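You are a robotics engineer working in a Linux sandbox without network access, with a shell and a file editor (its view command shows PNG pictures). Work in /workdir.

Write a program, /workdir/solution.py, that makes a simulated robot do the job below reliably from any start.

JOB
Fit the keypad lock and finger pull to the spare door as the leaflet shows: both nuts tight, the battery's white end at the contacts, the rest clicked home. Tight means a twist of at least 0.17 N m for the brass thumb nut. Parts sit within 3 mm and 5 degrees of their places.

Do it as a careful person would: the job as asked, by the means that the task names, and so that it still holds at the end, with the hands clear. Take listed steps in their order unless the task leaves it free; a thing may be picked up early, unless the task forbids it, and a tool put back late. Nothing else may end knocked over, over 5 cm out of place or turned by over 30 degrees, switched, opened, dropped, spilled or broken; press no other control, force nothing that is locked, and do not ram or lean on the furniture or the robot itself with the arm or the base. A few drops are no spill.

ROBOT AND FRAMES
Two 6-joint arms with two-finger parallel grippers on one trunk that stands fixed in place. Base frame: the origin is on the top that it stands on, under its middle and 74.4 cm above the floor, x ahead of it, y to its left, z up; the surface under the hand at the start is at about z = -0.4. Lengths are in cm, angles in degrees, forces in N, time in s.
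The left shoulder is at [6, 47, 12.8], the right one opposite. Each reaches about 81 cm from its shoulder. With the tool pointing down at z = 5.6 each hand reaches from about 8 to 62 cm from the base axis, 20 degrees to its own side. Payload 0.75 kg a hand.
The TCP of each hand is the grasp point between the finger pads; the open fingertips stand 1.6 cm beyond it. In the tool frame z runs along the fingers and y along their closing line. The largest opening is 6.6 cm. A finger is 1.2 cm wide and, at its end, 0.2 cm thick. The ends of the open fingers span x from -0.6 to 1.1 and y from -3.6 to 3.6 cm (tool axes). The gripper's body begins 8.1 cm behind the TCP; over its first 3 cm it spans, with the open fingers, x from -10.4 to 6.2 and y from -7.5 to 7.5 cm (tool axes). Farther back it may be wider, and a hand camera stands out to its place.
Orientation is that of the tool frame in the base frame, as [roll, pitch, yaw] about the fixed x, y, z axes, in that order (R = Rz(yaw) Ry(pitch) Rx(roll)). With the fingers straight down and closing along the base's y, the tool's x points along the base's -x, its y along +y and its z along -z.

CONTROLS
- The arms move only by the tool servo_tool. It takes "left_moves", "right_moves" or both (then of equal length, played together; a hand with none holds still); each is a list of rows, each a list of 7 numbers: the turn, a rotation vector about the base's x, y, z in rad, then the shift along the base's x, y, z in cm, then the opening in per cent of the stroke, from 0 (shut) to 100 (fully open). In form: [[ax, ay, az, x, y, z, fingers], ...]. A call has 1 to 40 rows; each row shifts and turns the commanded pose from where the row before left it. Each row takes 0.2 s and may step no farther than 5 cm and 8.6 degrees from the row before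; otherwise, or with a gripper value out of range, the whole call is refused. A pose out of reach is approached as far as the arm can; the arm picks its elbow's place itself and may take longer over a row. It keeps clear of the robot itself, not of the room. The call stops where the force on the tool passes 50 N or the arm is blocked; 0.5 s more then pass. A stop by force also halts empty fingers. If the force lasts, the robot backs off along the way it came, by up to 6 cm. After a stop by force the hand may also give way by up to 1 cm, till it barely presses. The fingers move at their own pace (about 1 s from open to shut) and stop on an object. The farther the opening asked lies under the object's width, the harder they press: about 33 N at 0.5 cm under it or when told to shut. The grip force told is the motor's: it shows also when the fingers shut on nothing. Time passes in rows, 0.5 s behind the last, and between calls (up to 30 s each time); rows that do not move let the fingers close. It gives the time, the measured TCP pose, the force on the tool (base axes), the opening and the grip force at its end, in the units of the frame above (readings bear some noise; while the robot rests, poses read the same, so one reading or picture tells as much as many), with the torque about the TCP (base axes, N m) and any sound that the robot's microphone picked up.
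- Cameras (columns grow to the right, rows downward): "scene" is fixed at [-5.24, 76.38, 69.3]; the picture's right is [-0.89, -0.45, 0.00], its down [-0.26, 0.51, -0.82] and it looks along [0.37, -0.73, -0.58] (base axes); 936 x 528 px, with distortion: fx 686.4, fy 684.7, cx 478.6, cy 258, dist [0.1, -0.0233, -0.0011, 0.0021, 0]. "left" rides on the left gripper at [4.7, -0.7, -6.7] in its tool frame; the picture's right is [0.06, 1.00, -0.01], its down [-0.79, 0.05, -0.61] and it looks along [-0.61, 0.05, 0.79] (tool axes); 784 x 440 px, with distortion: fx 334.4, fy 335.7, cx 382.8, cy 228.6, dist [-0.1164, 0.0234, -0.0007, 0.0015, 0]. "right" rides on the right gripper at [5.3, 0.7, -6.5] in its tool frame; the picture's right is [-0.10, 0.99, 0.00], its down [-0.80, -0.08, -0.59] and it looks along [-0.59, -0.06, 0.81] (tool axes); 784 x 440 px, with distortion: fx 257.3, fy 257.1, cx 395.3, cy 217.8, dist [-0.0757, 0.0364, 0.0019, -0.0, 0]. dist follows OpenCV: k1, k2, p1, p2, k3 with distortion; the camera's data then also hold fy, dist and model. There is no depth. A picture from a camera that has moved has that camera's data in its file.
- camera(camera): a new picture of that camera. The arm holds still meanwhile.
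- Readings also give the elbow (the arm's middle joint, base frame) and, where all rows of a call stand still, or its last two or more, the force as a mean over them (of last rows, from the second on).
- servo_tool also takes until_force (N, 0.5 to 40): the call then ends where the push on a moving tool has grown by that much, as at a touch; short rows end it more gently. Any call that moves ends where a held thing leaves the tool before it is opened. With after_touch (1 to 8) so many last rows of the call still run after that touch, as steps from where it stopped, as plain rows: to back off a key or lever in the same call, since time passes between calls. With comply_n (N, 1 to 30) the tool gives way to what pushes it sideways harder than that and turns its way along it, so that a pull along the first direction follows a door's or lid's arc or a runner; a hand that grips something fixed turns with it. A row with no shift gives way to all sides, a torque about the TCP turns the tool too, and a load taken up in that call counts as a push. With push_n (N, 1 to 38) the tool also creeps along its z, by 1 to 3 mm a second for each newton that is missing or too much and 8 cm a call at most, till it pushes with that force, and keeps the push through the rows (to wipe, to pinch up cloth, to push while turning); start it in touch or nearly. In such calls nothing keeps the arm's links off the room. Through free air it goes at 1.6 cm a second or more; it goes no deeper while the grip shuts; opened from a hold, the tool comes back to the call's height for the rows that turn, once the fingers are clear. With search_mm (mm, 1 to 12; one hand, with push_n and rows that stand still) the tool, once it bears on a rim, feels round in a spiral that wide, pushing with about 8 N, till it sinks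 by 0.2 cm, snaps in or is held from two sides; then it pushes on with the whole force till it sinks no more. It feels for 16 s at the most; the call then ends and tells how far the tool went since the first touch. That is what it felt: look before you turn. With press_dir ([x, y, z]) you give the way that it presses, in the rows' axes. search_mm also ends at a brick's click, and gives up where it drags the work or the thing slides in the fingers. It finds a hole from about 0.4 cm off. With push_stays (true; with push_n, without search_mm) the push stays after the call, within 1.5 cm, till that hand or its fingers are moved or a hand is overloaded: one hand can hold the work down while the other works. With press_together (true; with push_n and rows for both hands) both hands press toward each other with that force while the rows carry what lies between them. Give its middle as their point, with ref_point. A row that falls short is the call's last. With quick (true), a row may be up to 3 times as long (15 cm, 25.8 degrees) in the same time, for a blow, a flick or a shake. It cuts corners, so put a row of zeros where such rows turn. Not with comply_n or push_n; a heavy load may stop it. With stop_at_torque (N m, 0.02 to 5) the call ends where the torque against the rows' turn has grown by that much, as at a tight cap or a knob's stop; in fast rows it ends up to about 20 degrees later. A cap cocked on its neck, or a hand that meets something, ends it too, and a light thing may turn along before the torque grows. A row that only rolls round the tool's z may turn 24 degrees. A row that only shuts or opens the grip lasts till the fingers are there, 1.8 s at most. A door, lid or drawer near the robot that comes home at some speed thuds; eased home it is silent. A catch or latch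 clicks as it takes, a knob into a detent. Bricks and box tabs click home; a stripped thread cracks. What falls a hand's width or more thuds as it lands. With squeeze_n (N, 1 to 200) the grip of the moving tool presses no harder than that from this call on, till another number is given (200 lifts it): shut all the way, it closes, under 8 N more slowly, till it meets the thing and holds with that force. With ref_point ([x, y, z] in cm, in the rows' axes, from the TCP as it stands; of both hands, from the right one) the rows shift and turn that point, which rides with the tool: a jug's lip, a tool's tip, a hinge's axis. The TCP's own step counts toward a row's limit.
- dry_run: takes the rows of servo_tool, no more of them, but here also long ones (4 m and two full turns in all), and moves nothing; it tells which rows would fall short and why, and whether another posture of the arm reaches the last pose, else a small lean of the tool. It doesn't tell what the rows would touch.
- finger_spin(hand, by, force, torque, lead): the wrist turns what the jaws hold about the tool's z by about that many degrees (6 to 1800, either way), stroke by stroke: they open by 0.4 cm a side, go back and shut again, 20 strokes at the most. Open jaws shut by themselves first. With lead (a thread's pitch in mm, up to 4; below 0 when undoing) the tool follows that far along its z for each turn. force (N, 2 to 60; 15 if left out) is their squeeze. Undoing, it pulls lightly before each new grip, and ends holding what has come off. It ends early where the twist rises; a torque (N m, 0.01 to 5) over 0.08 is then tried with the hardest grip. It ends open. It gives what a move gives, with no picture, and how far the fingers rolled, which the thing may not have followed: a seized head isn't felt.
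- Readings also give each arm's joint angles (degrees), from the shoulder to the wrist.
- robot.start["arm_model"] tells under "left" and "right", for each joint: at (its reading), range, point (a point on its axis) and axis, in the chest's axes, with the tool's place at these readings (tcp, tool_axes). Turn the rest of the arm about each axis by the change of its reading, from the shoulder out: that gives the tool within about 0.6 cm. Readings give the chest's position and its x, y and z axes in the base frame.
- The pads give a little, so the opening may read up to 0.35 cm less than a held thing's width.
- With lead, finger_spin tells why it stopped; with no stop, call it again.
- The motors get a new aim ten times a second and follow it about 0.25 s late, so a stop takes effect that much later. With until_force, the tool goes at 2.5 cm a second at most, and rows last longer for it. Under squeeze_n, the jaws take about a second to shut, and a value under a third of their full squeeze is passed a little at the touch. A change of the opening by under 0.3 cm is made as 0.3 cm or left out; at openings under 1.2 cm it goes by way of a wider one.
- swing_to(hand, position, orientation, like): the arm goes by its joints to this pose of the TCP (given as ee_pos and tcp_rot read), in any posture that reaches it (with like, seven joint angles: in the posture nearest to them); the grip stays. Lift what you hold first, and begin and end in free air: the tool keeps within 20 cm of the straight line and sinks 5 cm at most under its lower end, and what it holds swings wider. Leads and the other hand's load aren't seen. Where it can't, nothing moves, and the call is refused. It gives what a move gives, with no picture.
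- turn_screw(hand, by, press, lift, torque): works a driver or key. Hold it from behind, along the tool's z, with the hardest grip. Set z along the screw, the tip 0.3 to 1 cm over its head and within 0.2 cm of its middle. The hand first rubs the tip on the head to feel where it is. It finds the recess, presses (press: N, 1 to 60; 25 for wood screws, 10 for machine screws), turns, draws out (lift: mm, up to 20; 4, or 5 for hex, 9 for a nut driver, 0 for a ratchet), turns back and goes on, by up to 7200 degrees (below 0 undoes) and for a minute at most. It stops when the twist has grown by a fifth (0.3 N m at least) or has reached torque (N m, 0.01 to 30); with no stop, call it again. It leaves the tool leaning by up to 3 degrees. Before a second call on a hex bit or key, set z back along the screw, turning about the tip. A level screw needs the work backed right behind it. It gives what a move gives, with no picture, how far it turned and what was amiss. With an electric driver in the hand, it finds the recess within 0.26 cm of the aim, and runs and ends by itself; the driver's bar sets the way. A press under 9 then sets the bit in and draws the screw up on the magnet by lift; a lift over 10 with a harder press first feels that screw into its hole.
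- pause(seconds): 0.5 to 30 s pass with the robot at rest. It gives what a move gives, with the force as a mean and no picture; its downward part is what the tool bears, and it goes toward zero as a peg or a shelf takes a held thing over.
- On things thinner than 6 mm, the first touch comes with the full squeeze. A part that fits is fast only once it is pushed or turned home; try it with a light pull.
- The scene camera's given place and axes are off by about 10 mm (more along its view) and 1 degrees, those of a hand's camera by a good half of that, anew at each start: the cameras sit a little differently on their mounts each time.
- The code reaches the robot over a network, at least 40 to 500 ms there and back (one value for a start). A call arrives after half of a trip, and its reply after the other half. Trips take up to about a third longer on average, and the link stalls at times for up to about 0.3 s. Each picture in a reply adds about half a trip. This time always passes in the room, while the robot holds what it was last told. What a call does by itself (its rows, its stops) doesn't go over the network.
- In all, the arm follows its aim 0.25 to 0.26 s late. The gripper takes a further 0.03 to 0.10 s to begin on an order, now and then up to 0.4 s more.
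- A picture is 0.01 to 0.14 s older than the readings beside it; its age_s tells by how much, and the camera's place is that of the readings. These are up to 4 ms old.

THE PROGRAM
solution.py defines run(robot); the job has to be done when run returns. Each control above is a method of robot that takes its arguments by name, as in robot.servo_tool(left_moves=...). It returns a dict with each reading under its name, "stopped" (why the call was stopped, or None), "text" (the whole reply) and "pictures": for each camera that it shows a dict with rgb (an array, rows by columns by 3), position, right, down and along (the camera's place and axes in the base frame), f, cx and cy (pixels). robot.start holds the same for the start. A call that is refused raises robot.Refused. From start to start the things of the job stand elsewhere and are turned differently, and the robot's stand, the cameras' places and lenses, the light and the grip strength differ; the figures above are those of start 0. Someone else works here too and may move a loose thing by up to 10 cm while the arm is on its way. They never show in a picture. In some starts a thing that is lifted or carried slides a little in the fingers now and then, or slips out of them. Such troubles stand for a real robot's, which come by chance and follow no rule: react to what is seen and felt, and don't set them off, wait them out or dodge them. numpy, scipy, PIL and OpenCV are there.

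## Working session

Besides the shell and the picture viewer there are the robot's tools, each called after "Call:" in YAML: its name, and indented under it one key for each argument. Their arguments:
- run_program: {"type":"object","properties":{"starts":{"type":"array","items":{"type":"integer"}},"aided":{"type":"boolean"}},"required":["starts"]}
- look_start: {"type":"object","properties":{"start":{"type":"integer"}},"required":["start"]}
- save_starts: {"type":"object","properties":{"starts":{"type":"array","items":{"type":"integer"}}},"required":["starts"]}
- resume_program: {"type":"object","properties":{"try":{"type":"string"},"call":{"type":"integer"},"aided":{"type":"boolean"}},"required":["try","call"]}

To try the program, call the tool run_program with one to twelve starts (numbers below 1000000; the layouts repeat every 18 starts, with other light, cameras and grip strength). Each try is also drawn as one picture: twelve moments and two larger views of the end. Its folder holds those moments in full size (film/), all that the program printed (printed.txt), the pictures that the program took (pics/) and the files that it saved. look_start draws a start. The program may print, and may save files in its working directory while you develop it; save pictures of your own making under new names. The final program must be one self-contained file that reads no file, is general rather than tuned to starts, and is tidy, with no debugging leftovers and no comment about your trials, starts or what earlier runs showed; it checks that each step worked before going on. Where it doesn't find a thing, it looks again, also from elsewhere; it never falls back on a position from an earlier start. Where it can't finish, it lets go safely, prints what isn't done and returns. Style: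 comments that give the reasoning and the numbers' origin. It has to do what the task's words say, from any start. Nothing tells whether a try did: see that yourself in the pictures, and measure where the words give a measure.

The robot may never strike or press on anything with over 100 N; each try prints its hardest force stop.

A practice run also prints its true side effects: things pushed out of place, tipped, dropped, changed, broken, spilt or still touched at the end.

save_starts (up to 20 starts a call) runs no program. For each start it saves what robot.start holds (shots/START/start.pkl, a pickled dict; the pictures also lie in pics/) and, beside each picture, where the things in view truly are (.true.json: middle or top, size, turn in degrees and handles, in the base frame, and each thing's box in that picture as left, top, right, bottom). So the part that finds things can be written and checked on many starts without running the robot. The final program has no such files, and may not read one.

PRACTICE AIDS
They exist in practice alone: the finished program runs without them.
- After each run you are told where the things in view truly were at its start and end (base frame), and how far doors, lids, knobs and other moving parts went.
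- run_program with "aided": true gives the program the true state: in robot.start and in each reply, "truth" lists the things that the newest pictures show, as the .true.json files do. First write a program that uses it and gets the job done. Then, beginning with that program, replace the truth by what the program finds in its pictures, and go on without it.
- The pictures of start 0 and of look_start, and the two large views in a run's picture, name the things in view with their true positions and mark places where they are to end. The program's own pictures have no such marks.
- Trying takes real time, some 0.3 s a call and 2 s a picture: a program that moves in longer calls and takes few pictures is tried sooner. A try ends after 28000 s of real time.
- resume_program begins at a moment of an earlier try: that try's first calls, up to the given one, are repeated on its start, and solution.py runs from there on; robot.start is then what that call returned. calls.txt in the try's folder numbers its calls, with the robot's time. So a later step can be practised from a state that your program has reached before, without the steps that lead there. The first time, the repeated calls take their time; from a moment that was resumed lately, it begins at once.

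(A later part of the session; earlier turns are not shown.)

```bash
cd /workdir && cp -r src dev/src_ctx7 && cat src/e_motion.py src/f_plan.py
```

```text
# ------------------------------------------------------------------------------------------
# Moving. Rows are relative and friction holds each joint up to a degree off its aim, so every
# move starts from the reading and is checked by the reading. Poses here are the tool's true ones.
# ------------------------------------------------------------------------------------------

STROKE = 6.6
# A joint that is nudged sticks and then jumps; one that comes the same way each time, slowing
# down, stops alike to a tenth of a degree. The run-up is about twice each joint's dead band.
RUN_UP = np.array([2.0, -4.0, -3.0, 1.8, 1.8, 2.2]) * DEG
RUN_UP_COURSE = (0.5, 1, 1, 0.6, 0.38, 0.25, 0.17, 0.1, 0.05, 0, 0)
STIFFNESS = np.array([65, 238, 238, 73, 72, 20]) * 100.0  # N cm for each rad off a joint's aim


class Setback(Exception):
    """A step went wrong, and is worth another try."""


class Impasse(Exception):
    """The job cannot go on."""


class Arm:
    def __init__(self, robot, world, hand):
        self.robot, self.world, self.hand = robot, world, hand
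        self.opening = STROKE
        # The shape in the fingers, its width, and its pose in the tool's frame: now and as taken.
        self.held = self.held_width = self.grip = self.first_grip = None
        self.fits = False  # whether that part can be fitted as it is held
        self.read(robot.start)
        self.aim = self.reading  # the commanded pose, reckoned since the hand was last free
        picture = robot.start["pictures"].get(hand) or robot.camera(camera=hand)["pictures"][hand]
        axes = np.column_stack([picture["right"], picture["down"], picture["along"]])
        self.stated_mount = inv(self.reading) @ pose(rot(rotvec(axes)), picture["position"])

    def read(self, reply):
        hand, self.reply = self.hand, reply
        turn = Rotation.from_euler("xyz", reply[hand + "_tcp_rot"], degrees=True).as_matrix()
        self.width = reply[hand + "_gripper_width"]
        self.world.heard += str(reply.get("heard", ""))
        self.force = np.array(reply.get(hand + "_mean force", reply[hand + "_wrist_force"]))
        # Joints and pose come rounded; taken together they are finer than either.
        q = np.delete(reply[hand + "_joint angles"], 2) * DEG
        miss = to_twist(inv(forward(hand, q)[0]) @ pose(turn, reply[hand + "_ee_pos"]))
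        grain = np.array([0.03 * DEG] * 3 + [0.008] * 3)
        table = np.vstack([jacobian(hand, q) / grain[:, None], np.eye(6) / (0.05 * DEG)])
        self.q = q + np.linalg.lstsq(table, np.r_[miss / grain, np.zeros(6)], rcond=None)[0]
        self.reading = forward(hand, self.q)[0]
        self.twist = -self.reading[:3, 2] @ reply[hand + "_moment"]  # against turning clockwise

    @property
    def tool(self):
        return self.world.tool(self.hand, self.q)

    def joints(self, tool):
        q = self.world.joints(self.hand, tool)
        if q is None:
            raise Setback(f"the {self.hand} arm cannot reach {tool[:3, 3].round()}")
        return q

    def rows(self, poses, longest=(8 * DEG, 4.5)):
        opening = float(np.clip(100 * self.opening / STROKE, 0, 100))
        rows = []
        for before, after in zip(poses, poses[1:]):
            step = np.r_[rotvec(after[:3, :3] @ before[:3, :3].T), after[:3, 3] - before[:3, 3]]
            parts = int(max(norm(step.reshape(2, 3)) / longest)) + 1
            rows += [[*(step / parts).tolist(), opening]] * parts
        return rows

    def can_reach(self, tool):
        """Asks the robot whether its own body leaves room for this pose and for a run-up to it."""
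        goal = self.world.joints(self.hand, tool)
        if goal is None:
            return False
        poses = self.course(self.q, goal + RUN_UP, 0)[::-5][::-1][1:]
        poses += [forward(self.hand, goal + share * RUN_UP)[0] for share in (1, -0.2)]
        rows = self.rows([self.reading] + poses, (np.pi, 100))
        text = self.robot.dry_run(**{self.hand + "_moves": rows})["text"]
        short = re.findall(r"\d+", text.partition("(")[0])
        return "robot's body" not in text or int(short[-1]) < len(rows) - 1

    def send(self, poses, **options):
        """Shifts the arm's aim as from each of these readings to the next. Tells why it stopped."""
        rows = self.rows(poses)
        self.aim = pose(poses[-1][:3, :3] @ poses[0][:3, :3].T @ self.aim[:3, :3],
                        self.aim[:3, 3] + poses[-1][:3, 3] - poses[0][:3, 3])
        for first in range(0, len(rows), 40):
            moves = {self.hand + "_moves": rows[first:first + 40]}
            self.read(self.robot.servo_tool(**moves, **options))
            why = self.reply["stopped"] or ("out of reach" in self.reply["text"] and "out of reach")
            if why:
                self.aim = self.reading
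            self.check_hold()
            if why:
                return why
        return None

    def check_hold(self):
        """The opening tells when a part has turned in the fingers, or has fallen out of them."""
        if self.held and abs(self.width - self.held_width) > 0.3:
            self.read(self.robot.pause(seconds=1.5))
            LOG("   SLIP", self.held.name, self.held_width, self.width, (self.tool @ self.grip)[:3, 3])  # dev
            shape, self.held_width, self.fits = self.held, self.width, False
            if self.width < 0.35:
                self.held = None
                self.world.lost[shape] = self.tool @ self.grip
            raise Setback(f"the {shape.name} has slipped")

    def move_freely(self, poses):
        why = self.send(poses)
        self.aim = self.reading
        if why:
            raise Setback(f"the {self.hand} arm was stopped: {why}")

    def relax(self):
        """Takes the aim back to where the hand is, so that it no longer presses."""
        self.send([self.aim, self.reading, self.reading])

    def press(self, point, forces):
        """Bears on a point of the tool with these forces in turn.

        An aim that merely lies deeper would also push outward, half as hard; so each joint is
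        wound up by just the torque that the force needs.
        """
        local = np.array(forces) @ self.tool[:3, :3]
        torques = np.c_[np.cross(point, local), local] @ jacobian(self.hand, self.q)
        return self.send([self.aim] + [forward(self.hand, q)[0] for q in self.q + torques / STIFFNESS])

    def set_fingers(self, opening, **options):
        self.opening = opening
        self.send([self.reading] * 3, **options)

    def shift(self, by, step=0.5, **options):
        count = int(norm(np.array(by)) / step) + 1
        return self.send([at(*np.array(by) * share) for share in np.linspace(0, 1, count + 1)],
                         **options)

    def sink(self, free, more):
        """Goes down by a distance that is free, and then by up to so much more, as long as it can.

        It rests on something once it presses with 10 N and its aim lies 0.4 cm under it; friction
        alone could give either of these, depending on the posture, but not both.
        """
        end = self.reading[2, 3] - free - more
        self.shift([0, 0, -free - 0.2], 0.2)
        for _ in range(20):
            lag = self.reading[2, 3] - self.aim[2, 3]
            if self.reading[2, 3] < end or lag > (0.4 if self.force[2] > 10 else 1.1):
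                break
            self.shift([0, 0, -0.2], 0.15)

    def advance(self, tool):
        """Goes on till level with this pose, in ever shorter steps, or till it meets something."""
        for _ in range(8):
            way = (tool - self.tool)[:3, 3]
            ahead = way @ tool[:3, 2]
            if ahead < 0.1:
                break
            self.shift(0.3 * way + tool[:3, 2] * max(0.4 * ahead, 0.13), 0.35)
            if self.force[2] > 16:  # more than friction shows as
                self.shift([0, 0, 0.25])
                break

    def turn(self, by, shift=(0, 0, 0), **options):
        shares = np.linspace(0, 1, int(norm(by) / (7 * DEG)) + 2)
        return self.send([pose(rot(by * share), np.multiply(shift, share)) for share in shares], **options)

    def line(self, tool, step=1.5):
        goal = forward(self.hand, self.joints(tool))[0]
        twist = to_twist(inv(self.reading) @ goal)
        count = int(max(norm(twist[3:]), norm(twist[:3]) / (4 * DEG)) / step) + 1
        self.move_freely([self.reading @ from_twist(twist * share)
                          for share in np.linspace(0, 1, count + 1)])

    def within_reach(self, reading, spare):
        """The same pose, drawn in toward the shoulder till so much of the arm's length is left."""
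        wrist = reading[:3, 3] - HAND * reading[:3, 2] - SHOULDER[self.hand]
        excess = norm(wrist[:2]) - np.sqrt(max((ARM_LENGTH - spare)**2 - wrist[2]**2, 1))
        return at(*(-max(excess, 0) * unit(wrist[:2]))) @ reading

    def rise(self, height, step=1.0):
        """Straight up until the TCP is at least at this height."""
        for _ in range(5):
            missing = height - self.tool[2, 3]
            if missing < 0.1:
                return
            lifts = np.linspace(0, missing + 0.8, int(missing / step) + 3)
            self.send([self.within_reach(at(z=lift) @ self.reading, 0.4) for lift in lifts])
        raise Setback(f"the {self.hand} hand is held down")

    def course(self, start, end, height):
        """Readings from one posture to another by the joints, with the TCP no lower than height."""
        ends = [forward(self.hand, q)[0] for q in (start, end)]
        count = int(max(norm(ends[1][:3, 3] - ends[0][:3, 3]) / 2.5,
                        abs(end - start).max() / (6 * DEG))) + 3
        heights = [max(height, self.world.tool(self.hand, q)[2, 3]) for q in (start, end)]
        out = []
        for share in (1 - np.cos(np.linspace(0, np.pi, count + 1))) / 2:
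            q = start + share * (end - start)
            lift = np.interp(share, (0, 1), heights) - self.world.tool(self.hand, q)[2, 3]
            # On the way the aim runs up to a centimetre ahead, and it too must stay within reach.
            spare = np.interp(share, (0, 0.1, 0.9, 1), (0.4, 1.5, 1.5, 0.4))
            out.append(self.within_reach(at(z=lift) @ forward(self.hand, q)[0], spare))
        return out

    def settle(self, tool, miss_of, tries):
        """Repeats a run-up from above until miss_of(the tool's pose) is under 1; tells that miss."""
        goal = self.joints(tool)
        run_up = RUN_UP * [1, 1, -1 if goal[2] < 25 * DEG else 1, 1, 1, 1]  # keep the elbow bent
        aim, biases = self.q, []
        for _ in range(tries):
            # The first landing tells what to allow for; later ones are averaged against scatter.
            before, aim = aim, goal - (np.mean(biases[1:] or biases, axis=0) if biases else 0)
            course = [before] + [aim + run_up * share for share in RUN_UP_COURSE]
            self.move_freely([forward(self.hand, q)[0] for q in course])
            biases.append(self.q - aim)
            if miss_of(self.tool) < 1:
                break
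        LOG("   settle", len(biases), round(miss_of(self.tool), 2))  # dev
        return miss_of(self.tool)

    def view(self):
        self.read(self.robot.pause(seconds=0.5))  # the joints creep a little after a move
        picture = self.robot.camera(camera=self.hand)["pictures"][self.hand]
        holding = [(self.held, self.grip)] if self.held else []
        view = View(self.hand, picture, self.q, self.width, holding)
        if self.hand in self.world.mounts:
            view.blot_fingers(self.world.mounts[self.hand])
        VIEW(view)  # dev
        return view


# ------------------------------------------------------------------------------------------
# Planning: where there is room for the hand, and how a thing can be taken.
# ------------------------------------------------------------------------------------------

# The robot's own mast and the feet of its arms, in the base frame.
ROBOT_SOLIDS = [(disc(12.5, sides=12), -2, 6), (disc(9, sides=12), 6, 12), (disc(4.5, sides=12), 12, 90)]
ROBOT_SOLIDS += [solid for y in (47, -47) for solid in (
    (disc(20.5, 6, y, 8), -2, 1.5), (rect(20, 20.5, -4, y), -2, 1.5),
    (disc(14, 6, y, 12), 0, 18), (rect(16, 12, -8, y), 0, 9))]
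# One finger's cross-sections (z, least x, greatest x, thickness), and the corners of the body.
FINGER_SECTIONS = np.array([[-8, -3.3, 2.5, 4.2], [-4, -2.2, 2.0, 3.3], [-2.4, -1.6, 1.65, 2.1],
                            [-0.9, -1.1, 1.35, 1.3], [TIP, -0.4, 0.95, 0.25]])
BODY_POINTS = np.array([[x, side * y, z] for side in (1, -1) for z in (-8.1, -11, -15)
                        for x, y in ((-10.4, 0), (-10.4, 3), (-7, 4), (-3.5, 5), (-3.5, 7.5), (0, 7.5),
                                     (3.5, 7.5), (5, 5), (6.5, 2.5), (6.5, 0))] + [[6.5, 0, -5]])


@lru_cache
def hand_points(opening):
    z = np.r_[np.arange(TIP, -3, -0.4), np.arange(-3.5, -8, -1)]
    low, high, thick = (np.interp(z, FINGER_SECTIONS[:, 0], column) for column in FINGER_SECTIONS.T[1:])
    return np.vstack([np.c_[x, side * (opening / 2 + y), z] for side in (1, -1)
                      for x in (low, (low + high) / 2, high) for y in (thick, thick / 4)] + [BODY_POINTS])


class Room:
    """All that stands in the way, as convex bodies in the base frame."""

    def __init__(self, world, ignore=()):
        groups = [(np.eye(4), ROBOT_SOLIDS), (world.bench.pose, [(rect(300, 300), -50, 0)])]
        groups += [(spot.pose, spot.shape.solids) for spot in world.present if spot not in ignore]
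        planes, self.firsts, self.door = [], [], world.door
        for T, solids in groups:
            for polygon, low, high in solids:
                normals = walls(polygon)[1]
                sides = np.c_[normals, 0 * normals[:, 0], -(polygon * normals).sum(1)]
                self.firsts.append(len(planes))
                planes += list(np.vstack([sides, [0, 0, 1, -high], [0, 0, -1, low]]) @ inv(T))
        self.planes = np.array(planes)

    def gap(self, points):
        """No more than the least distance from the points to any body; below 0 inside one."""
        beyond = self.planes[:, :3] @ points.T + self.planes[:, 3:]
        return np.maximum.reduceat(beyond, self.firsts).min()

    def trespass(self, points):
        """How far the points reach into where the leaflet may stand, leaning back behind the door."""
        x, y, z = place(inv(self.door.pose), points).T
        return max(0, np.minimum(x - 20 - 0.55 * z, 33 - abs(y - 15)).max())


class Grasp(NamedTuple):
    tool: np.ndarray  # the tool's pose in the thing's frame
    width: float  # the thing's width there
    opening: float  # of the fingers as they come down
    fits: bool  # whether the thing can be fitted in this grasp, or only moved
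    cost: float


# Where a thing may be held: x, y, its width there, the fingertips' height, the tool's turns, and
# a cost. From MOVE_ONLY on, the hold will not do to fit the thing. A width of nought is a hole
# that the shut fingers can drag it by.
ACROSS, ALONG, SQUARE, ROUND = (0, 180), (90, 270), (0, 90, 180, 270), tuple(range(0, 360, 15))
MOVE_ONLY = 3
HOLDS = {
    PULL: [(0, 0, 3.2, 1.1, ACROSS, 0)] + [(0, y, 0.68, 1.0, ACROSS, 3) for y in (-1.24, 1.24)]
          + [(x, 0, 3.2, 0.9, ACROSS, 3 + abs(x) / 2) for x in (-2, 2, -4, 4)]
          + [(x, 0, 0, 1.0, ROUND[::2], 16) for x in (-3.2, 3.2)],
    PLATE: [(Plate.SPINDLE_X, 0, 0.69, 2.4, turns, cost) for turns, cost in ((ALONG, 0), (ACROSS, 1))]
           + [(x, 0, 5.6, 0.1, ACROSS, 4 + abs(x) / 2) for x in (0, -4, 4, -7, 7)],
    NUT: [(0, 0, 2.5, 0.45, ROUND, 0), (0, 0, 2.5, 0.9, ROUND, 4)],
    BATTERY: [(-0.2, 0, 2.6, 0.7, ACROSS, 0), (-0.2, 0, 4.6, 0.4, ALONG, 4)]
             + [(x, 0, 2.6, 0.4, ACROSS, 3 + abs(x)) for x in (-1.1, 0.7, -1.8, 1.5)],
    COVER: [(0, 0, 5.6, 1.2, ACROSS, 0), (-3.45, 0, 0, 2.3, ROUND[::3], 13)]
           + [(x, 0, 5.6, 1.2, ACROSS, 5 + abs(x) / 3) for x in (-3, 3, -7, 7)],
    KNOB: [(0, 0, 3.2, 0.9, ROUND[1::2], 0), (0, 0, 3.2, 1.7, ROUND[1::2], 4)],
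    KEY: [(0, 0, 2.4, 2.1, ALONG, 0)],
    STAND: [(0, 0, 4.4, 0.4, SQUARE, 0)],
}
PAD_X = 0.15  # the pads' middle lies a little to this side of the tool's axis


def holding(x, y, tips, turn, lean):
    """The tool's pose for a hold. It leans about a point 0.6 cm up the pads."""
    tilt = pose(rot([0, -lean * DEG, 0]), 0) @ DOWN @ at(-PAD_X, 0, 0.6 - TIP)
    lowest = place(tilt, [[-0.15, 0, TIP], [0.9, 0, TIP]])[:, 2].min()
    return at(x, y, tips - lowest, turn * DEG) @ tilt


@lru_cache
def upright_grasps(shape):
    """Leaning the tool lengthens its reach and clears edges; a narrow opening gets into corners."""
    return [Grasp(holding(x, y, tips, turn, lean), width, min(width + spare, STROKE) if width else 0,
                  cost < MOVE_ONLY and abs(lean) <= (12 if shape is KEY else 24), cost + abs(lean) / 5 + narrow**2)
            for x, y, width, tips, turns, cost in HOLDS[shape] for turn in turns
            for lean in (0, 12, -12, 24, -24, 36) for narrow, spare in enumerate((1.6, 0.9, 0.5))
            if width or narrow == 0 <= lean]


def grasps(shape, T):
    """The grasps of a thing at T.

    One that has fallen over is taken at a slant toward its foot: the hand then turns it up by
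    leaning the other way. A plain hold from above only serves to move it where there is room.
    """
    if tilt_of(T) < 50 * DEG:
        return upright_grasps(shape)
    foot = -T[:2, 2] if tilt_of(T) < 135 * DEG else T[:2, 1]
    turns = (0,) if tilt_of(T) < 135 * DEG else ALONG if shape is PULL else SQUARE
    points = shape_points(shape)
    if shape in (KEY, PLATE):  # by the bow, and by the plate proper
        points = points[(points[:, 2] >= 1.5) == (shape is KEY)]
    out = []
    for frame in (at(yaw=np.arctan2(foot[1], foot[0]) + turn * DEG) for turn in turns):
        body = place(inv(frame) @ T, points)
        size = np.ptp(body, axis=0)
        x, y, z = body.min(0) + size / 2
        if size[1] < STROKE - 0.5:
            width, tips = size[1], z - min(0.8, size[2] / 2 + 0.1)
            ways = ((0, 40, 0), (0, 33, 2), (180, -33, 2), (0, 0, 12), (180, 0, 12))
        else:
            width, tips, ways = size[0], z + size[2] / 2 - 1.5, ((90, 0, 0), (270, 0, 0))
        out += [Grasp(inv(T) @ frame @ holding(x, y, tips, turn, lean), width, min(width + spare, STROKE),
                      shape is KEY and lean != 0, cost + (spare < 1))
                for turn, lean, cost in ways for spare in (1.6, 0.8) if width < STROKE]
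    return out


def righted(shape, grip, most):
    """How a held thing can be set down: as nearly upright as the hand's body and this turn allow."""
    hanging = DOWN @ grip
    axis = unit(np.cross(hanging[:3, 2], UP))
    for turn in np.linspace(min(tilt_of(hanging), most), 0, 20):
        lying = resting(shape, rot(axis * turn) @ hanging[:3, :3])
        if place(lying @ inv(grip), BODY_POINTS)[:, 2].min() > 1:
            break
    return lying


def strain(hand, tool):
    """How awkward a pose is for an arm; infinite where there is no room for a run-up to it."""
    q = inverse(hand, tool)
    spare = np.array([5, 8, 16, 60, 125, 8]) * DEG  # also keeps elbow and wrist from stretching
    if q is None or any(q < JOINT_LOW + spare) or any(q > JOINT_HIGH - 6 * DEG):
        return np.inf
    links = np.linspace(SHOULDER[hand], place(tool, [0, 0, -HAND]), 12)
    if norm(links[:, :2]).min() < 13:  # the arm would brush the robot's mast
        return np.inf
    return (q[5] / 2)**2 + q[3]**2 + max(0, 40 - q[2] / DEG) / 8


def off_floor(points, floor):
    """The points, with those near the surface raised, so that it does not count as in the way."""
    return np.c_[points[:, :2], np.maximum(points[:, 2], floor + 0.75)]


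def grasp_cost(room, hand, shape, T, grasp):
    """The cost of this grasp on a thing at T; infinite without reach or room for it."""
    tool = T @ grasp.tool
    cost = grasp.cost + max(strain(hand, tool), strain(hand, tool @ at(z=-3)))
    if cost == np.inf:
        return cost
    fingers = off_floor(place(tool, hand_points(grasp.opening)), underside(shape, T))
    gap = min(room.gap(fingers), room.gap(place(tool, BODY_POINTS)) - 0.7)
    cost += 2 * room.trespass(fingers) + 20 * max(0, 1.2 - length_left(hand, tool @ at(z=-3)))
    # As a last resort a finger's sloping back may slide down an edge: the joints give that much.
    return cost + 6 * max(0, 0.7 - gap) + 40 * max(0, 0.15 - gap) if gap > -0.35 else np.inf


def way_out(room, hand, shape, T, grasp):
    """The moves by which a thing has to slide before it can be lifted; None if it cannot."""
    points, floor = place(T, shape_points(shape)), underside(shape, T)
    grown = points + np.c_[unit(points[:, :2] - T[:2, 3]) * 0.3, 0 * points[:, 0]]
    column = np.vstack([grown + lift * UP for lift in (1.1, 2, 3)])
    if room.gap(column) > 0.2 and grasp.width:
        return []

    def moved(heading, turn, distance):
        shift = T[:2, 3] + distance * np.array([np.cos(heading * DEG), np.sin(heading * DEG)])
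        return at(*shift, 0, turn * distance * DEG) @ at(*-T[:2, 3])

    def can_lift(move, cost):
        return grasp.width or any(grasp_cost(room, hand, shape, move @ T, other) < cost
                                  for other in grasps(shape, T) if other.width and other.cost < cost)

    # The spindle and the contacts may rest against the door's edge, and the pull fills the gap
    # under it: so only what is lower than that gap, or well higher, has to keep clear.
    sliding = off_floor(np.vstack([points[abs(points[:, 2] - floor - 2.1) > 0.26],
                                   place(T @ grasp.tool, hand_points(grasp.width))]), floor)
    least = min(room.gap(sliding) - 0.03, 0.25)
    for turns in [(0,), (3, -3, 6, -6)][:2 if grasp.width else 1]:  # degrees for each cm
        ways = list(product(ROUND, turns))
        for distance in range(1, 16):
            moves = {way: moved(*way, distance) for way in ways}
            ways = [way for way, move in moves.items() if room.gap(place(move, sliding)) > least
                    and strain(hand, move @ T @ grasp.tool) < np.inf]
            for gap, way in sorted(((room.gap(place(moves[way], column)), way) for way in ways), reverse=True):
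                if gap > 0.7 and can_lift(moves[way], 2 + 2 * distance):
                    return [moved(*way, part) for part in np.arange(0.5, distance + 0.6, 0.5)]
    return None
```

```bash
cd /workdir && cat src/g_hands.py
```

```text
# ------------------------------------------------------------------------------------------
# Handling: looking, travelling, taking and putting down.
# ------------------------------------------------------------------------------------------

PARK = (28, 38, 30, 0)
# For the left hand, mirrored for the right: x, y, z, turn, opening. Together these show the
# bench on that side and the door, and the fingers at several openings.
SURVEY = ((28, 38, 30, 0, 0), (42, 30, 30, 0, 0), (30, 26, 30, -60, STROKE), (26, 16, 28, -15, 4),
          (16, 24, 30, -40, STROKE), (2, 24, 30, 0, 2), (32, 38, 28, -90, 0), (24, 30, 30, 45, 0))
# How a thing may lie after a fall, as turns from upright in degrees.
FACES = [(0, 0, 0), (90, 0, 0), (-90, 0, 0), (180, 0, 0)]
LEANS = [(25, 0, 0), (-25, 0, 0), (0, 18, 0), (0, -18, 0), (55, 0, 0)]
KIT = (COVER, PULL, PLATE, STAND, BATTERY, NUT, NUT, KNOB)  # the plainest to see come first


class Hands:
    def __init__(self, robot):
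        self.world = World()
        self.arms = {hand: Arm(robot, self.world, hand) for hand in SIDE}
        self.fitted = []  # the spots of the parts that are on the door for good
        self.unproven = []  # where searches have ended since the fingers last got hold of a thing
        _D.job = self  # dev

    def go_high(self, arm, x, y, z, turn):
        side = SIDE[arm.hand]
        self.travel(arm, at(x, y * side, z, turn * side * DEG) @ DOWN)

    def park(self, arm):
        if norm(arm.tool[:3, 3] * [1, SIDE[arm.hand], 1] - PARK[:3]) > 6:
            self.go_high(arm, *PARK)

    def make_way_for(self, arm):
        """The arms do not keep clear of each other by themselves."""
        for other in self.arms.values():
            if other is not arm:
                self.park(other)

    def travel(self, arm, tool):
        """Up, across and down. It crosses as low as is clear, so a slipping part falls little."""
        toward = unit(SHOULDER[arm.hand] - tool[:3, 3])[:2]
        for _ in range(8):  # beyond the arm's length, a little nearer will do
            if self.world.joints(arm.hand, at(*-0.1 * toward) @ tool) is None:
                tool = at(*0.4 * toward) @ tool
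        room, goal = Room(self.world), arm.joints(tool)
        points = hand_points(max(arm.opening, arm.width))
        if arm.held:
            points = np.vstack([points, place(arm.grip, shape_points(arm.held))])
        lowest = min(arm.tool[2, 3], tool[2, 3])
        inward = inverse(arm.hand, at(24, 26 * SIDE[arm.hand], 16, -45 * DEG * SIDE[arm.hand]) @ DOWN)
        error = arm.tool @ inv(arm.reading)
        best = -np.inf, None, None
        for stops, height in product(([goal], [inward, goal]), np.arange(lowest, max(lowest, 20) + 1, 1.5)):
            course = [reading for start, end in zip([arm.q] + stops, stops)
                      for reading in arm.course(start, end, height)]
            gap = min(room.gap(place(error @ reading, points)) for reading in course[1:-1])
            if gap > best[0] + 0.2:
                best = gap, height, course
            if gap > 2.5:
                break
        gap, height, course = best
        if gap < 1: LOG("   tight travel", gap, height)  # dev
        if gap < min(room.gap(place(at(z=height - arm.tool[2, 3]) @ arm.tool, points)), 0.5) - 0.5:
            raise Setback(f"the {arm.hand} hand has no free way to {tool[:3, 3].round()}")
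        arm.rise(height - 0.5)
        # At the end of its reach the arm may stop a little short; the last line makes up for that.
        if arm.send([arm.reading] + course[1:]) and norm((arm.tool - tool)[:2, 3]) > 5:
            raise Setback(f"the {arm.hand} arm was stopped on its way")
        arm.aim = arm.reading
        if miss(tool, [1.5] * 3, 3 * DEG, arm.tool) > 1:
            arm.line(tool)

    def overview(self, arm):
        self.make_way_for(arm)
        views = []
        for *where, opening in SURVEY:
            self.go_high(arm, *where)
            if abs(opening - arm.opening) > 0.1:
                arm.set_fingers(opening)
            views.append(arm.view())
        return views

    def survey(self):
        world, views = self.world, []
        for arm in self.arms.values():
            self.park(arm)
        for hand, arm in self.arms.items():
            own = self.overview(arm)
            fit = find_mount([view for view in own if view.width > 1.5], arm.stated_mount)
            if fit.share < 0.6:
                raise Setback(f"the {hand} camera does not show its fingers")
            world.mounts[hand] = inv(fit.pose)
            for view in own:
                view.blot_fingers(world.mounts[hand])
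            views += own
        if not world.find_door(views):
            raise Setback("the door was not found")
        LOG("door", world.door.value, world.bench.value[2], len(world.sightings))  # dev
        for shape in KIT:
            found = world.candidates(shape, views, world.bench.pose @ at(30), 52)
            found = [(support, T) for support, T in found if self.plausible(shape, T)]
            for batch in found[:4], found[4:16]:  # a half hidden thing has little support
                rated = [(support, world.agreement(views, shape, T, rough(T)), T) for support, T in batch]
                _, share, T = max(rated, key=lambda item: item[0] * (item[1] - 0.5), default=(0, 0, None))
                LOG(shape.name, share, T is not None and (T[:2, 3], TRUTH(shape, T)))  # dev
                if share > 0.65:
                    self.note(shape, world.bench, T)
                    break

    def note(self, shape, parent, T, height_doubt=0.02):
        """Enters a loose thing. The key is taken to be where its stand is, until it is fitted."""
        if shape is STAND and KEY not in [spot.shape for spot in self.fitted]:
            for key in self.loose(KEY):
                self.world.remove(key)
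            self.note(KEY, parent, T @ at(z=Stand.KEY_FOOT))
        return self.world.add(shape, parent, T, (2, 2, height_doubt, 0.5))

    def loose(self, *shapes):
        return [spot for spot in self.world.present if spot.shape in shapes and spot not in self.fitted]

    def mates(self, shape):
        """The spots that are in the same place as this shape, and so do not hide or block it."""
        return self.loose(KEY, STAND) if shape in (KEY, STAND) else []

    def plausible(self, shape, T, ignore=()):
        """Whether a thing could lie there: within reach, and neither in another nor on the leaflet."""
        room, middle = Room(self.world, ignore), place(T, [[0, 0, 2.7 if shape is KEY else 0.7]])
        return (min(norm(middle[0] - shoulder) for shoulder in SHOULDER.values()) < 76
                and room.gap(middle) > 0 and room.trespass(middle) < 3.5 and can_stay(shape, T))

    def look(self, arm):
        """Takes a picture and learns from the held part, the door and the fitted parts in it."""
        world, view = self.world, arm.view()
        if arm.held:
            self.check_grip(arm, view)
        for spot in [world.door] + self.fitted:
            fit = world.sight(view, spot)
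            if fit.share > 0.7 and fit.count > 15:
                world.record(view, spot, fit)
            if fit.count > 5 and fit.share < 0.8: LOG("   weak", spot.shape.name, fit.count, fit.share)  # dev
        world.solve(view)
        _D.views[-1]["camera"] = world.camera(view)  # dev
        return view

    def check_grip(self, arm, view):
        """Measures how the part sits in the fingers: it may have slid, or tipped about their line.

        One picture tells little of its distance, so it is taken to have slid only up or down.
        """
        arm.check_hold()
        fresh = arm.first_grip is None
        taken = arm.grip if fresh else arm.first_grip
        doubt = np.r_[abs(taken[:3, :3].T) @ [1, 3, 6 if arm.held in (NUT, KNOB) else 1] * DEG,
                      abs((arm.tool @ taken)[:3, :3].T) @ ([0.05, 0.05, 0.08] if fresh else [0.02, 0.02, 0.2])]
        best = None
        for drop, tip in product((0, 0.4, 0.8, -0.4), (0, 8, -8)):
            start = at(z=-drop) @ arm.tool @ pose(rot([0, tip * DEG, 0]), UP) @ at(z=-1) @ taken
            fit = self.world.fit([view], arm.held, start, doubt, WIDE_REACHES[2:], arm.held)
            if best is None or fit.share > best.share + 0.08:
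                best = fit
            if best.share > 0.85:
                break
        else:
            fit = self.world.fit([view], arm.held, arm.tool @ arm.grip, [0.07] * 3 + [0.15] * 3, WIDE_REACHES, arm.held)
            best = fit if fit.share > best.share + 0.15 else best
        grip = self.world.mounts[arm.hand] @ best.pose
        LOG("   grip", best.count, best.share, "change", TW(at(z=-1) @ grip @ inv(taken) @ at(z=1)))  # dev
        if best.share > 0.55:
            arm.grip = grip
            view.holding = [(arm.held, grip)]
        if fresh:
            arm.first_grip = arm.grip

    def spot_again(self, view, spot, radius):
        """Seeks a loose thing round where it was; gives its new spot, or None."""
        world, shape = self.world, spot.shape
        mates = [spot] + self.mates(shape)
        centre = at(z=spot.guess[2] - spot.value[2]) @ spot.pose
        starts = [centre] + [named_like(shape, T, centre)
                             for _, T in world.candidates(shape, [view], centre, radius, mates)[:4]
                             if self.plausible(shape, T, mates)]
        fits = [world.fit([view], shape, T, rough(T), own=spot) for T in starts]
        LOG("   again", shape.name, [(f.count, round(f.share, 2)) for f in fits])  # dev
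        fit, T = max(zip(fits, starts), key=lambda pair: pair[0].merit)
        if fit.share < 0.6 or fit.count < 20:
            return None
        world.remove(spot)
        spot = self.note(shape, spot.parent, T, spot.doubt[2])
        world.record(view, spot, fit)
        world.solve(view, 3)
        return spot

    def lose(self, spot, why="is no longer where it was"):
        self.world.remove(spot)
        self.world.lost[spot.shape] = spot.pose
        raise Setback(f"the {spot.shape.name} {why}")

    def views_of(self, point, distance):
        """Pictures of a place from up to three sides, with the nearer hand."""
        arm = min(self.arms.values(), key=lambda arm: norm(point - SHOULDER[arm.hand]))
        self.make_way_for(arm)
        arm.opening = STROKE
        x, y, _ = point - SHOULDER[arm.hand]
        views = []
        for turn in (-70, 0, 70):
            with suppress(Setback):  # a side that cannot be reached is done without
                tool = at(*point, np.arctan2(y, x) + turn * DEG) @ DOWN
                views.append(self.lookout(arm, tool, distance))
        return views

    def levels(self, point, radius):
        """The heights that a thing could be lying at round this point."""
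        door = self.world.door.pose
        beyond = float(max(abs(place(inv(door), point)[:2] - Door.leaf.mean(0)) - np.ptp(Door.leaf, axis=0) / 2))
        heights = [self.world.bench.pose[2, 3]] * (beyond > -radius) + [door[2, 3]] * (beyond < radius)
        return heights + [spot.pose[2, 3] + spot.shape.TOP for spot in self.fitted
                          if spot.shape in (PLATE, COVER) and norm(spot.pose[:2, 3] - point[:2]) < radius + 8][-1:]

    def guesses(self, shape, views, point, radius, tips):
        """Likely poses of a thing on any level, tipped by any of these turns; the best first."""
        found, mates = [], self.mates(shape)
        for height, tip in product(self.levels(point, radius), tips):
            foot = Stand.KEY_FOOT if shape is KEY and not any(tip) else 0
            centre = at(*point[:2], height + foot) @ resting(shape, rot(np.multiply(tip, DEG)))
            if can_stay(shape, centre):
                each = self.world.candidates(shape, views, centre, radius, mates)[:30]
                found += [(support, T) for support, T in each if self.plausible(shape, T, mates)][:2]
        return [T for _, T in sorted(found, key=lambda item: -item[0])]

    def leads(self, shape, last):
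        """Places worth a close look: where the thing was last, then what ever wider views show."""
        if last is not None:
            point = np.r_[last[:2, 3], max(self.levels(last[:3, 3], 1))]
            yield point
            wide = self.guesses(shape, self.views_of(point, 22), point, 18, FACES)
            yield from apart([T[:3, 3] for T in wide], 2)
        for arm in self.arms.values():
            middle = np.array([28, 20 * SIDE[arm.hand], 0])
            wide = self.guesses(shape, self.overview(arm), middle, 40, FACES[:2])
            yield from apart([T[:3, 3] for T in wide], 3)

    def examine(self, shape, point):
        """Looks closely round a point. Gives the likeliest pose of the thing, and how well it fits."""
        world, mates = self.world, self.mates(shape)
        views, found = self.views_of(point, 9 + 0.7 * radius_of(shape)), [(0, at(*point))]
        for start in self.guesses(shape, views, point, 7, FACES + LEANS)[:16]:
            fit = world.fit(views, shape, start, [0.15] * 3 + [0.7] * 3, WIDE_REACHES[:-2])
            T = world.camera(views[0]) @ fit.pose
            lying = self.settled(shape, T)
            foot = at(z=-Stand.KEY_FOOT * (shape is KEY and tilt_of(T) < 10 * DEG)) @ lying
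            gap = Room(world, mates).gap(place(foot, shape_points(shape)))
            if self.plausible(shape, T, mates) and abs(gap) < 0.75:  # it has to rest on something
                found.append((world.agreement(views, shape, T, [DEG] * 3 + [0.15] * 3), lying))
        LOG("   search", shape.name, point, sorted({(round(s * 100), round(tilt_of(T) / DEG)) for s, T in found[1:]})[::-1][:6])  # dev
        # Upside down, cover and battery are a bare outline, which fits the upright thing as well.
        credit = 0.1 if shape in (COVER, BATTERY) else 0.02
        return max(found, key=lambda item: item[0] + credit * (tilt_of(item[1]) < 30 * DEG))

    def settled(self, shape, T):
        """A thing that is seen nearly flat on one of its faces, or nearly on a surface, is just so."""
        face = max([*T[:3, :3].T, *-T[:3, :3].T], key=lambda axis: axis[2])
        if face[2] > np.cos(5 * DEG):
            T = pose(rot(np.cross(face, UP)) @ T[:3, :3], T[:3, 3])
        drop = min((level - underside(shape, T) for level in self.levels(T[:3, 3], 9)), key=abs)
        return at(z=drop) @ T if abs(drop) < 0.45 else T

    def search(self, shape):
        """Finds a thing that has fallen, was moved or was never seen, however it lies."""
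        world, finds = self.world, [(0, 0, None)]
        last = world.lost.get(shape)
        for point in self.leads(shape, last):
            share, T = self.examine(shape, point)
            if share > 0.55 and norm(T[:2, 3] - point[:2]) > 4:
                share, T = self.examine(shape, T[:3, 3])
            # By chance up to 0.7 of a small thing's edges agree: so the place has to be likely too.
            away = 15 if last is None else min(norm((T - last)[:2, 3]), 15)
            repeats = sum(norm(T[:2, 3] - other) < 4 for other in self.unproven)
            finds.append((share - 0.008 * away - 0.05 * repeats, share, T))
            if finds[-1][0] > 0.67:
                break
        _, share, T = max(finds, key=lambda find: find[0])
        if share < (0.7 if last is None else 0.58):
            raise Impasse(f"the {shape.name} was not found")
        if last is not None and max(tilt_of(T), tilt_of(last)) < 20 * DEG:
            T = named_like(shape, T, last)
        LOG("   found", T[:3, 3], TRUTH(shape, T))  # dev
        self.unproven.append(T[:2, 3])
        world.lost.pop(shape, None)
        on_door = underside(shape, T) > world.door.pose[2, 3] - 2.5
        return self.note(shape, world.door if on_door else world.bench, T, 0.1)

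    def locate(self, shape):
        if shape is KEY and STAND in self.world.lost:
            self.search(STAND)
        spots = self.loose(shape)
        return spots[-1] if spots and shape not in self.world.lost else self.search(shape)

    def lookout(self, arm, tool, distance):
        """Goes back from this pose along the camera's line of sight, or as near that as it can."""
        room, tool = Room(self.world), levelled(tool @ DOWN) @ DOWN
        for (leave, spare), turn, lean, back in product(
                ((0, 1.3), (3, 0.7)), (0, 30, -30, 60, -60, 120, -120, 180), (0, 10, 20, 30), (0.45, 0.2, 0)):
            T = (tool @ at(yaw=turn * DEG) @ pose(rot([0, -lean * DEG, 0]), 0)
                 @ at(back * distance, 0, -distance))
            hand = place(T, hand_points(STROKE))
            if (length_left(arm.hand, T) > spare and strain(arm.hand, T) < np.inf
                    and room.gap(hand) > 1.5 and room.trespass(hand) <= leave and arm.can_reach(T)):
                self.travel(arm, T)
                return self.look(arm)
        raise Setback(f"there is no room to look at {tool[:3, 3].round()}")

    def take(self, arm, spot, grasp):
        """Takes hold of a thing whose spot was just checked."""
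        world, shape = self.world, spot.shape
        room = Room(world, [spot])
        # Hover with the tips just over the thing, or as much higher as the run-up needs.
        hover = 1.2 if shape is PLATE and grasp.width > 1 else 2.2
        points = hand_points(grasp.opening)
        while hover < 6:
            q = arm.joints(spot.pose @ grasp.tool @ at(z=-hover))
            if min(room.gap(place(world.tool(arm.hand, q + share * RUN_UP), points))
                   for share in (0, 0.25, 0.5, 1)) > 0.6:
                break
            hover += 0.7
        arm.opening = grasp.opening
        self.travel(arm, spot.pose @ grasp.tool @ at(z=-hover - 1.5))
        for tolerance in (0.4, 0.1, 0.1):
            goal = spot.pose @ grasp.tool @ at(z=-hover)
            miss_of = partial(miss, goal, [tolerance, 1.5 * tolerance, 0.5], 1.5 * DEG)
            if miss_of(arm.tool) < 1:
                break
            arm.settle(goal, miss_of, 5)
            view = self.look(arm)
            fit = world.sight(view, spot, WIDE_REACHES[2:])
            LOG("   hover", fit.count, fit.share, TW(inv(spot.pose) @ world.camera(view) @ fit.pose))  # dev
            if fit.share < 0.55:
                raise Setback(f"the {shape.name} is not under the hand")
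            world.record(view, spot, fit)
            world.solve(view)
        goal = spot.pose @ grasp.tool
        arm.advance(goal)
        LOG("   at grasp", TW(inv(goal) @ arm.tool), arm.force, TRUTH(shape, spot.pose))  # dev
        if miss(goal, [0.9, 0.9, 0.8], 5 * DEG, arm.tool) > 1:
            arm.shift(-goal[:3, 2] * (hover + 3))
            raise Setback(f"the fingers did not get round the {shape.name}")
        arm.set_fingers(0)
        LOG("   shut", arm.width, TW(inv(goal) @ arm.tool), arm.force)  # dev
        if grasp.width and not -0.5 < arm.width - grasp.width < 0.45:
            arm.set_fingers(grasp.opening)
            arm.shift(-goal[:3, 2] * (hover + 3))
            self.lose(spot, "was missed by the fingers")
        self.unproven = []
        # The pads centre the thing between them, and square it to them.
        off = to_twist(inv(goal) @ arm.tool) * [0, 1, shape in (NUT, KNOB), 1, 0, 1]
        arm.held, arm.held_width = shape, arm.width
        arm.grip, arm.first_grip = inv(grasp.tool @ from_twist(off)), None
        for taken in [spot] + (self.loose(KEY) if shape is STAND else []):
            world.remove(taken)
        self.look(arm)

    def let_go(self, arm, spare=1.0):
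        arm.held = None
        arm.set_fingers(min(arm.width + spare, STROKE))
        arm.shift(-arm.tool[:3, 2] * 2)
        arm.rise(arm.tool[2, 3] + 2.5)

    def put(self, arm, parent, T):
        """Sets the held thing down at about this pose. What will topple is sought anew."""
        shape = arm.held
        self.travel(arm, at(z=3) @ T @ inv(arm.grip))
        self.look(arm)
        goal = at(z=0.7) @ T @ inv(arm.grip)
        arm.settle(goal, partial(miss, goal, [0.4, 0.4, 0.4], 1.5 * DEG), 3)
        arm.sink((arm.tool @ arm.grip)[2, 3] - T[2, 3], 0.15)
        rest = arm.tool @ arm.grip
        LOG("   put", TW(inv(T) @ rest), tilt_of(T) / DEG, arm.force)  # dev
        if tilt_of(T) < 5 * DEG and shape is not KEY:
            self.note(shape, parent, at(*rest[:2, 3], T[2, 3], yaw_of(rest)))
        else:
            self.world.lost[shape] = rest
        arm.relax()
        self.let_go(arm, 1.4 if abs(arm.tool[2, 1]) < 0.3 else 0.5)


def rough(T):
    """The doubt, in a thing's own axes, of a first find: sure are only its height and its tilt."""
    axes = abs(T[:3, :3].T)
    return np.r_[axes @ [0.5 * DEG, 0.5 * DEG, 0.2], axes @ [0.4, 0.4, 0.15]]


def can_stay(shape, T):
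    """The plate is too flat to stay on an edge, and on edge any straight line would pass for it."""
    return shape is not PLATE or tilt_of(T) < 30 * DEG


def named_like(shape, T, other):
    """Of the turns in which a thing at T looks the same, the one nearest to another pose."""
    turn = yaw_of(other) - yaw_of(T)
    return T @ at(yaw=turn - (wrap(turn, shape.period) if shape.period else 0))


def apart(points, count):
    """The first few of these points that lie well away from each other."""
    out = []
    for point in points:
        if all(norm(point[:2] - other[:2]) > 5 for other in out):
            out.append(point)
    return out[:count]


def miss(goal, shift, turn, T):
    """How far a pose is from the goal, as a multiple of the tolerances along and about its axes."""
    twist = to_twist(inv(goal) @ T)
    return max(norm(twist[3:] / shift), abs(twist[:3] / turn).max())
```

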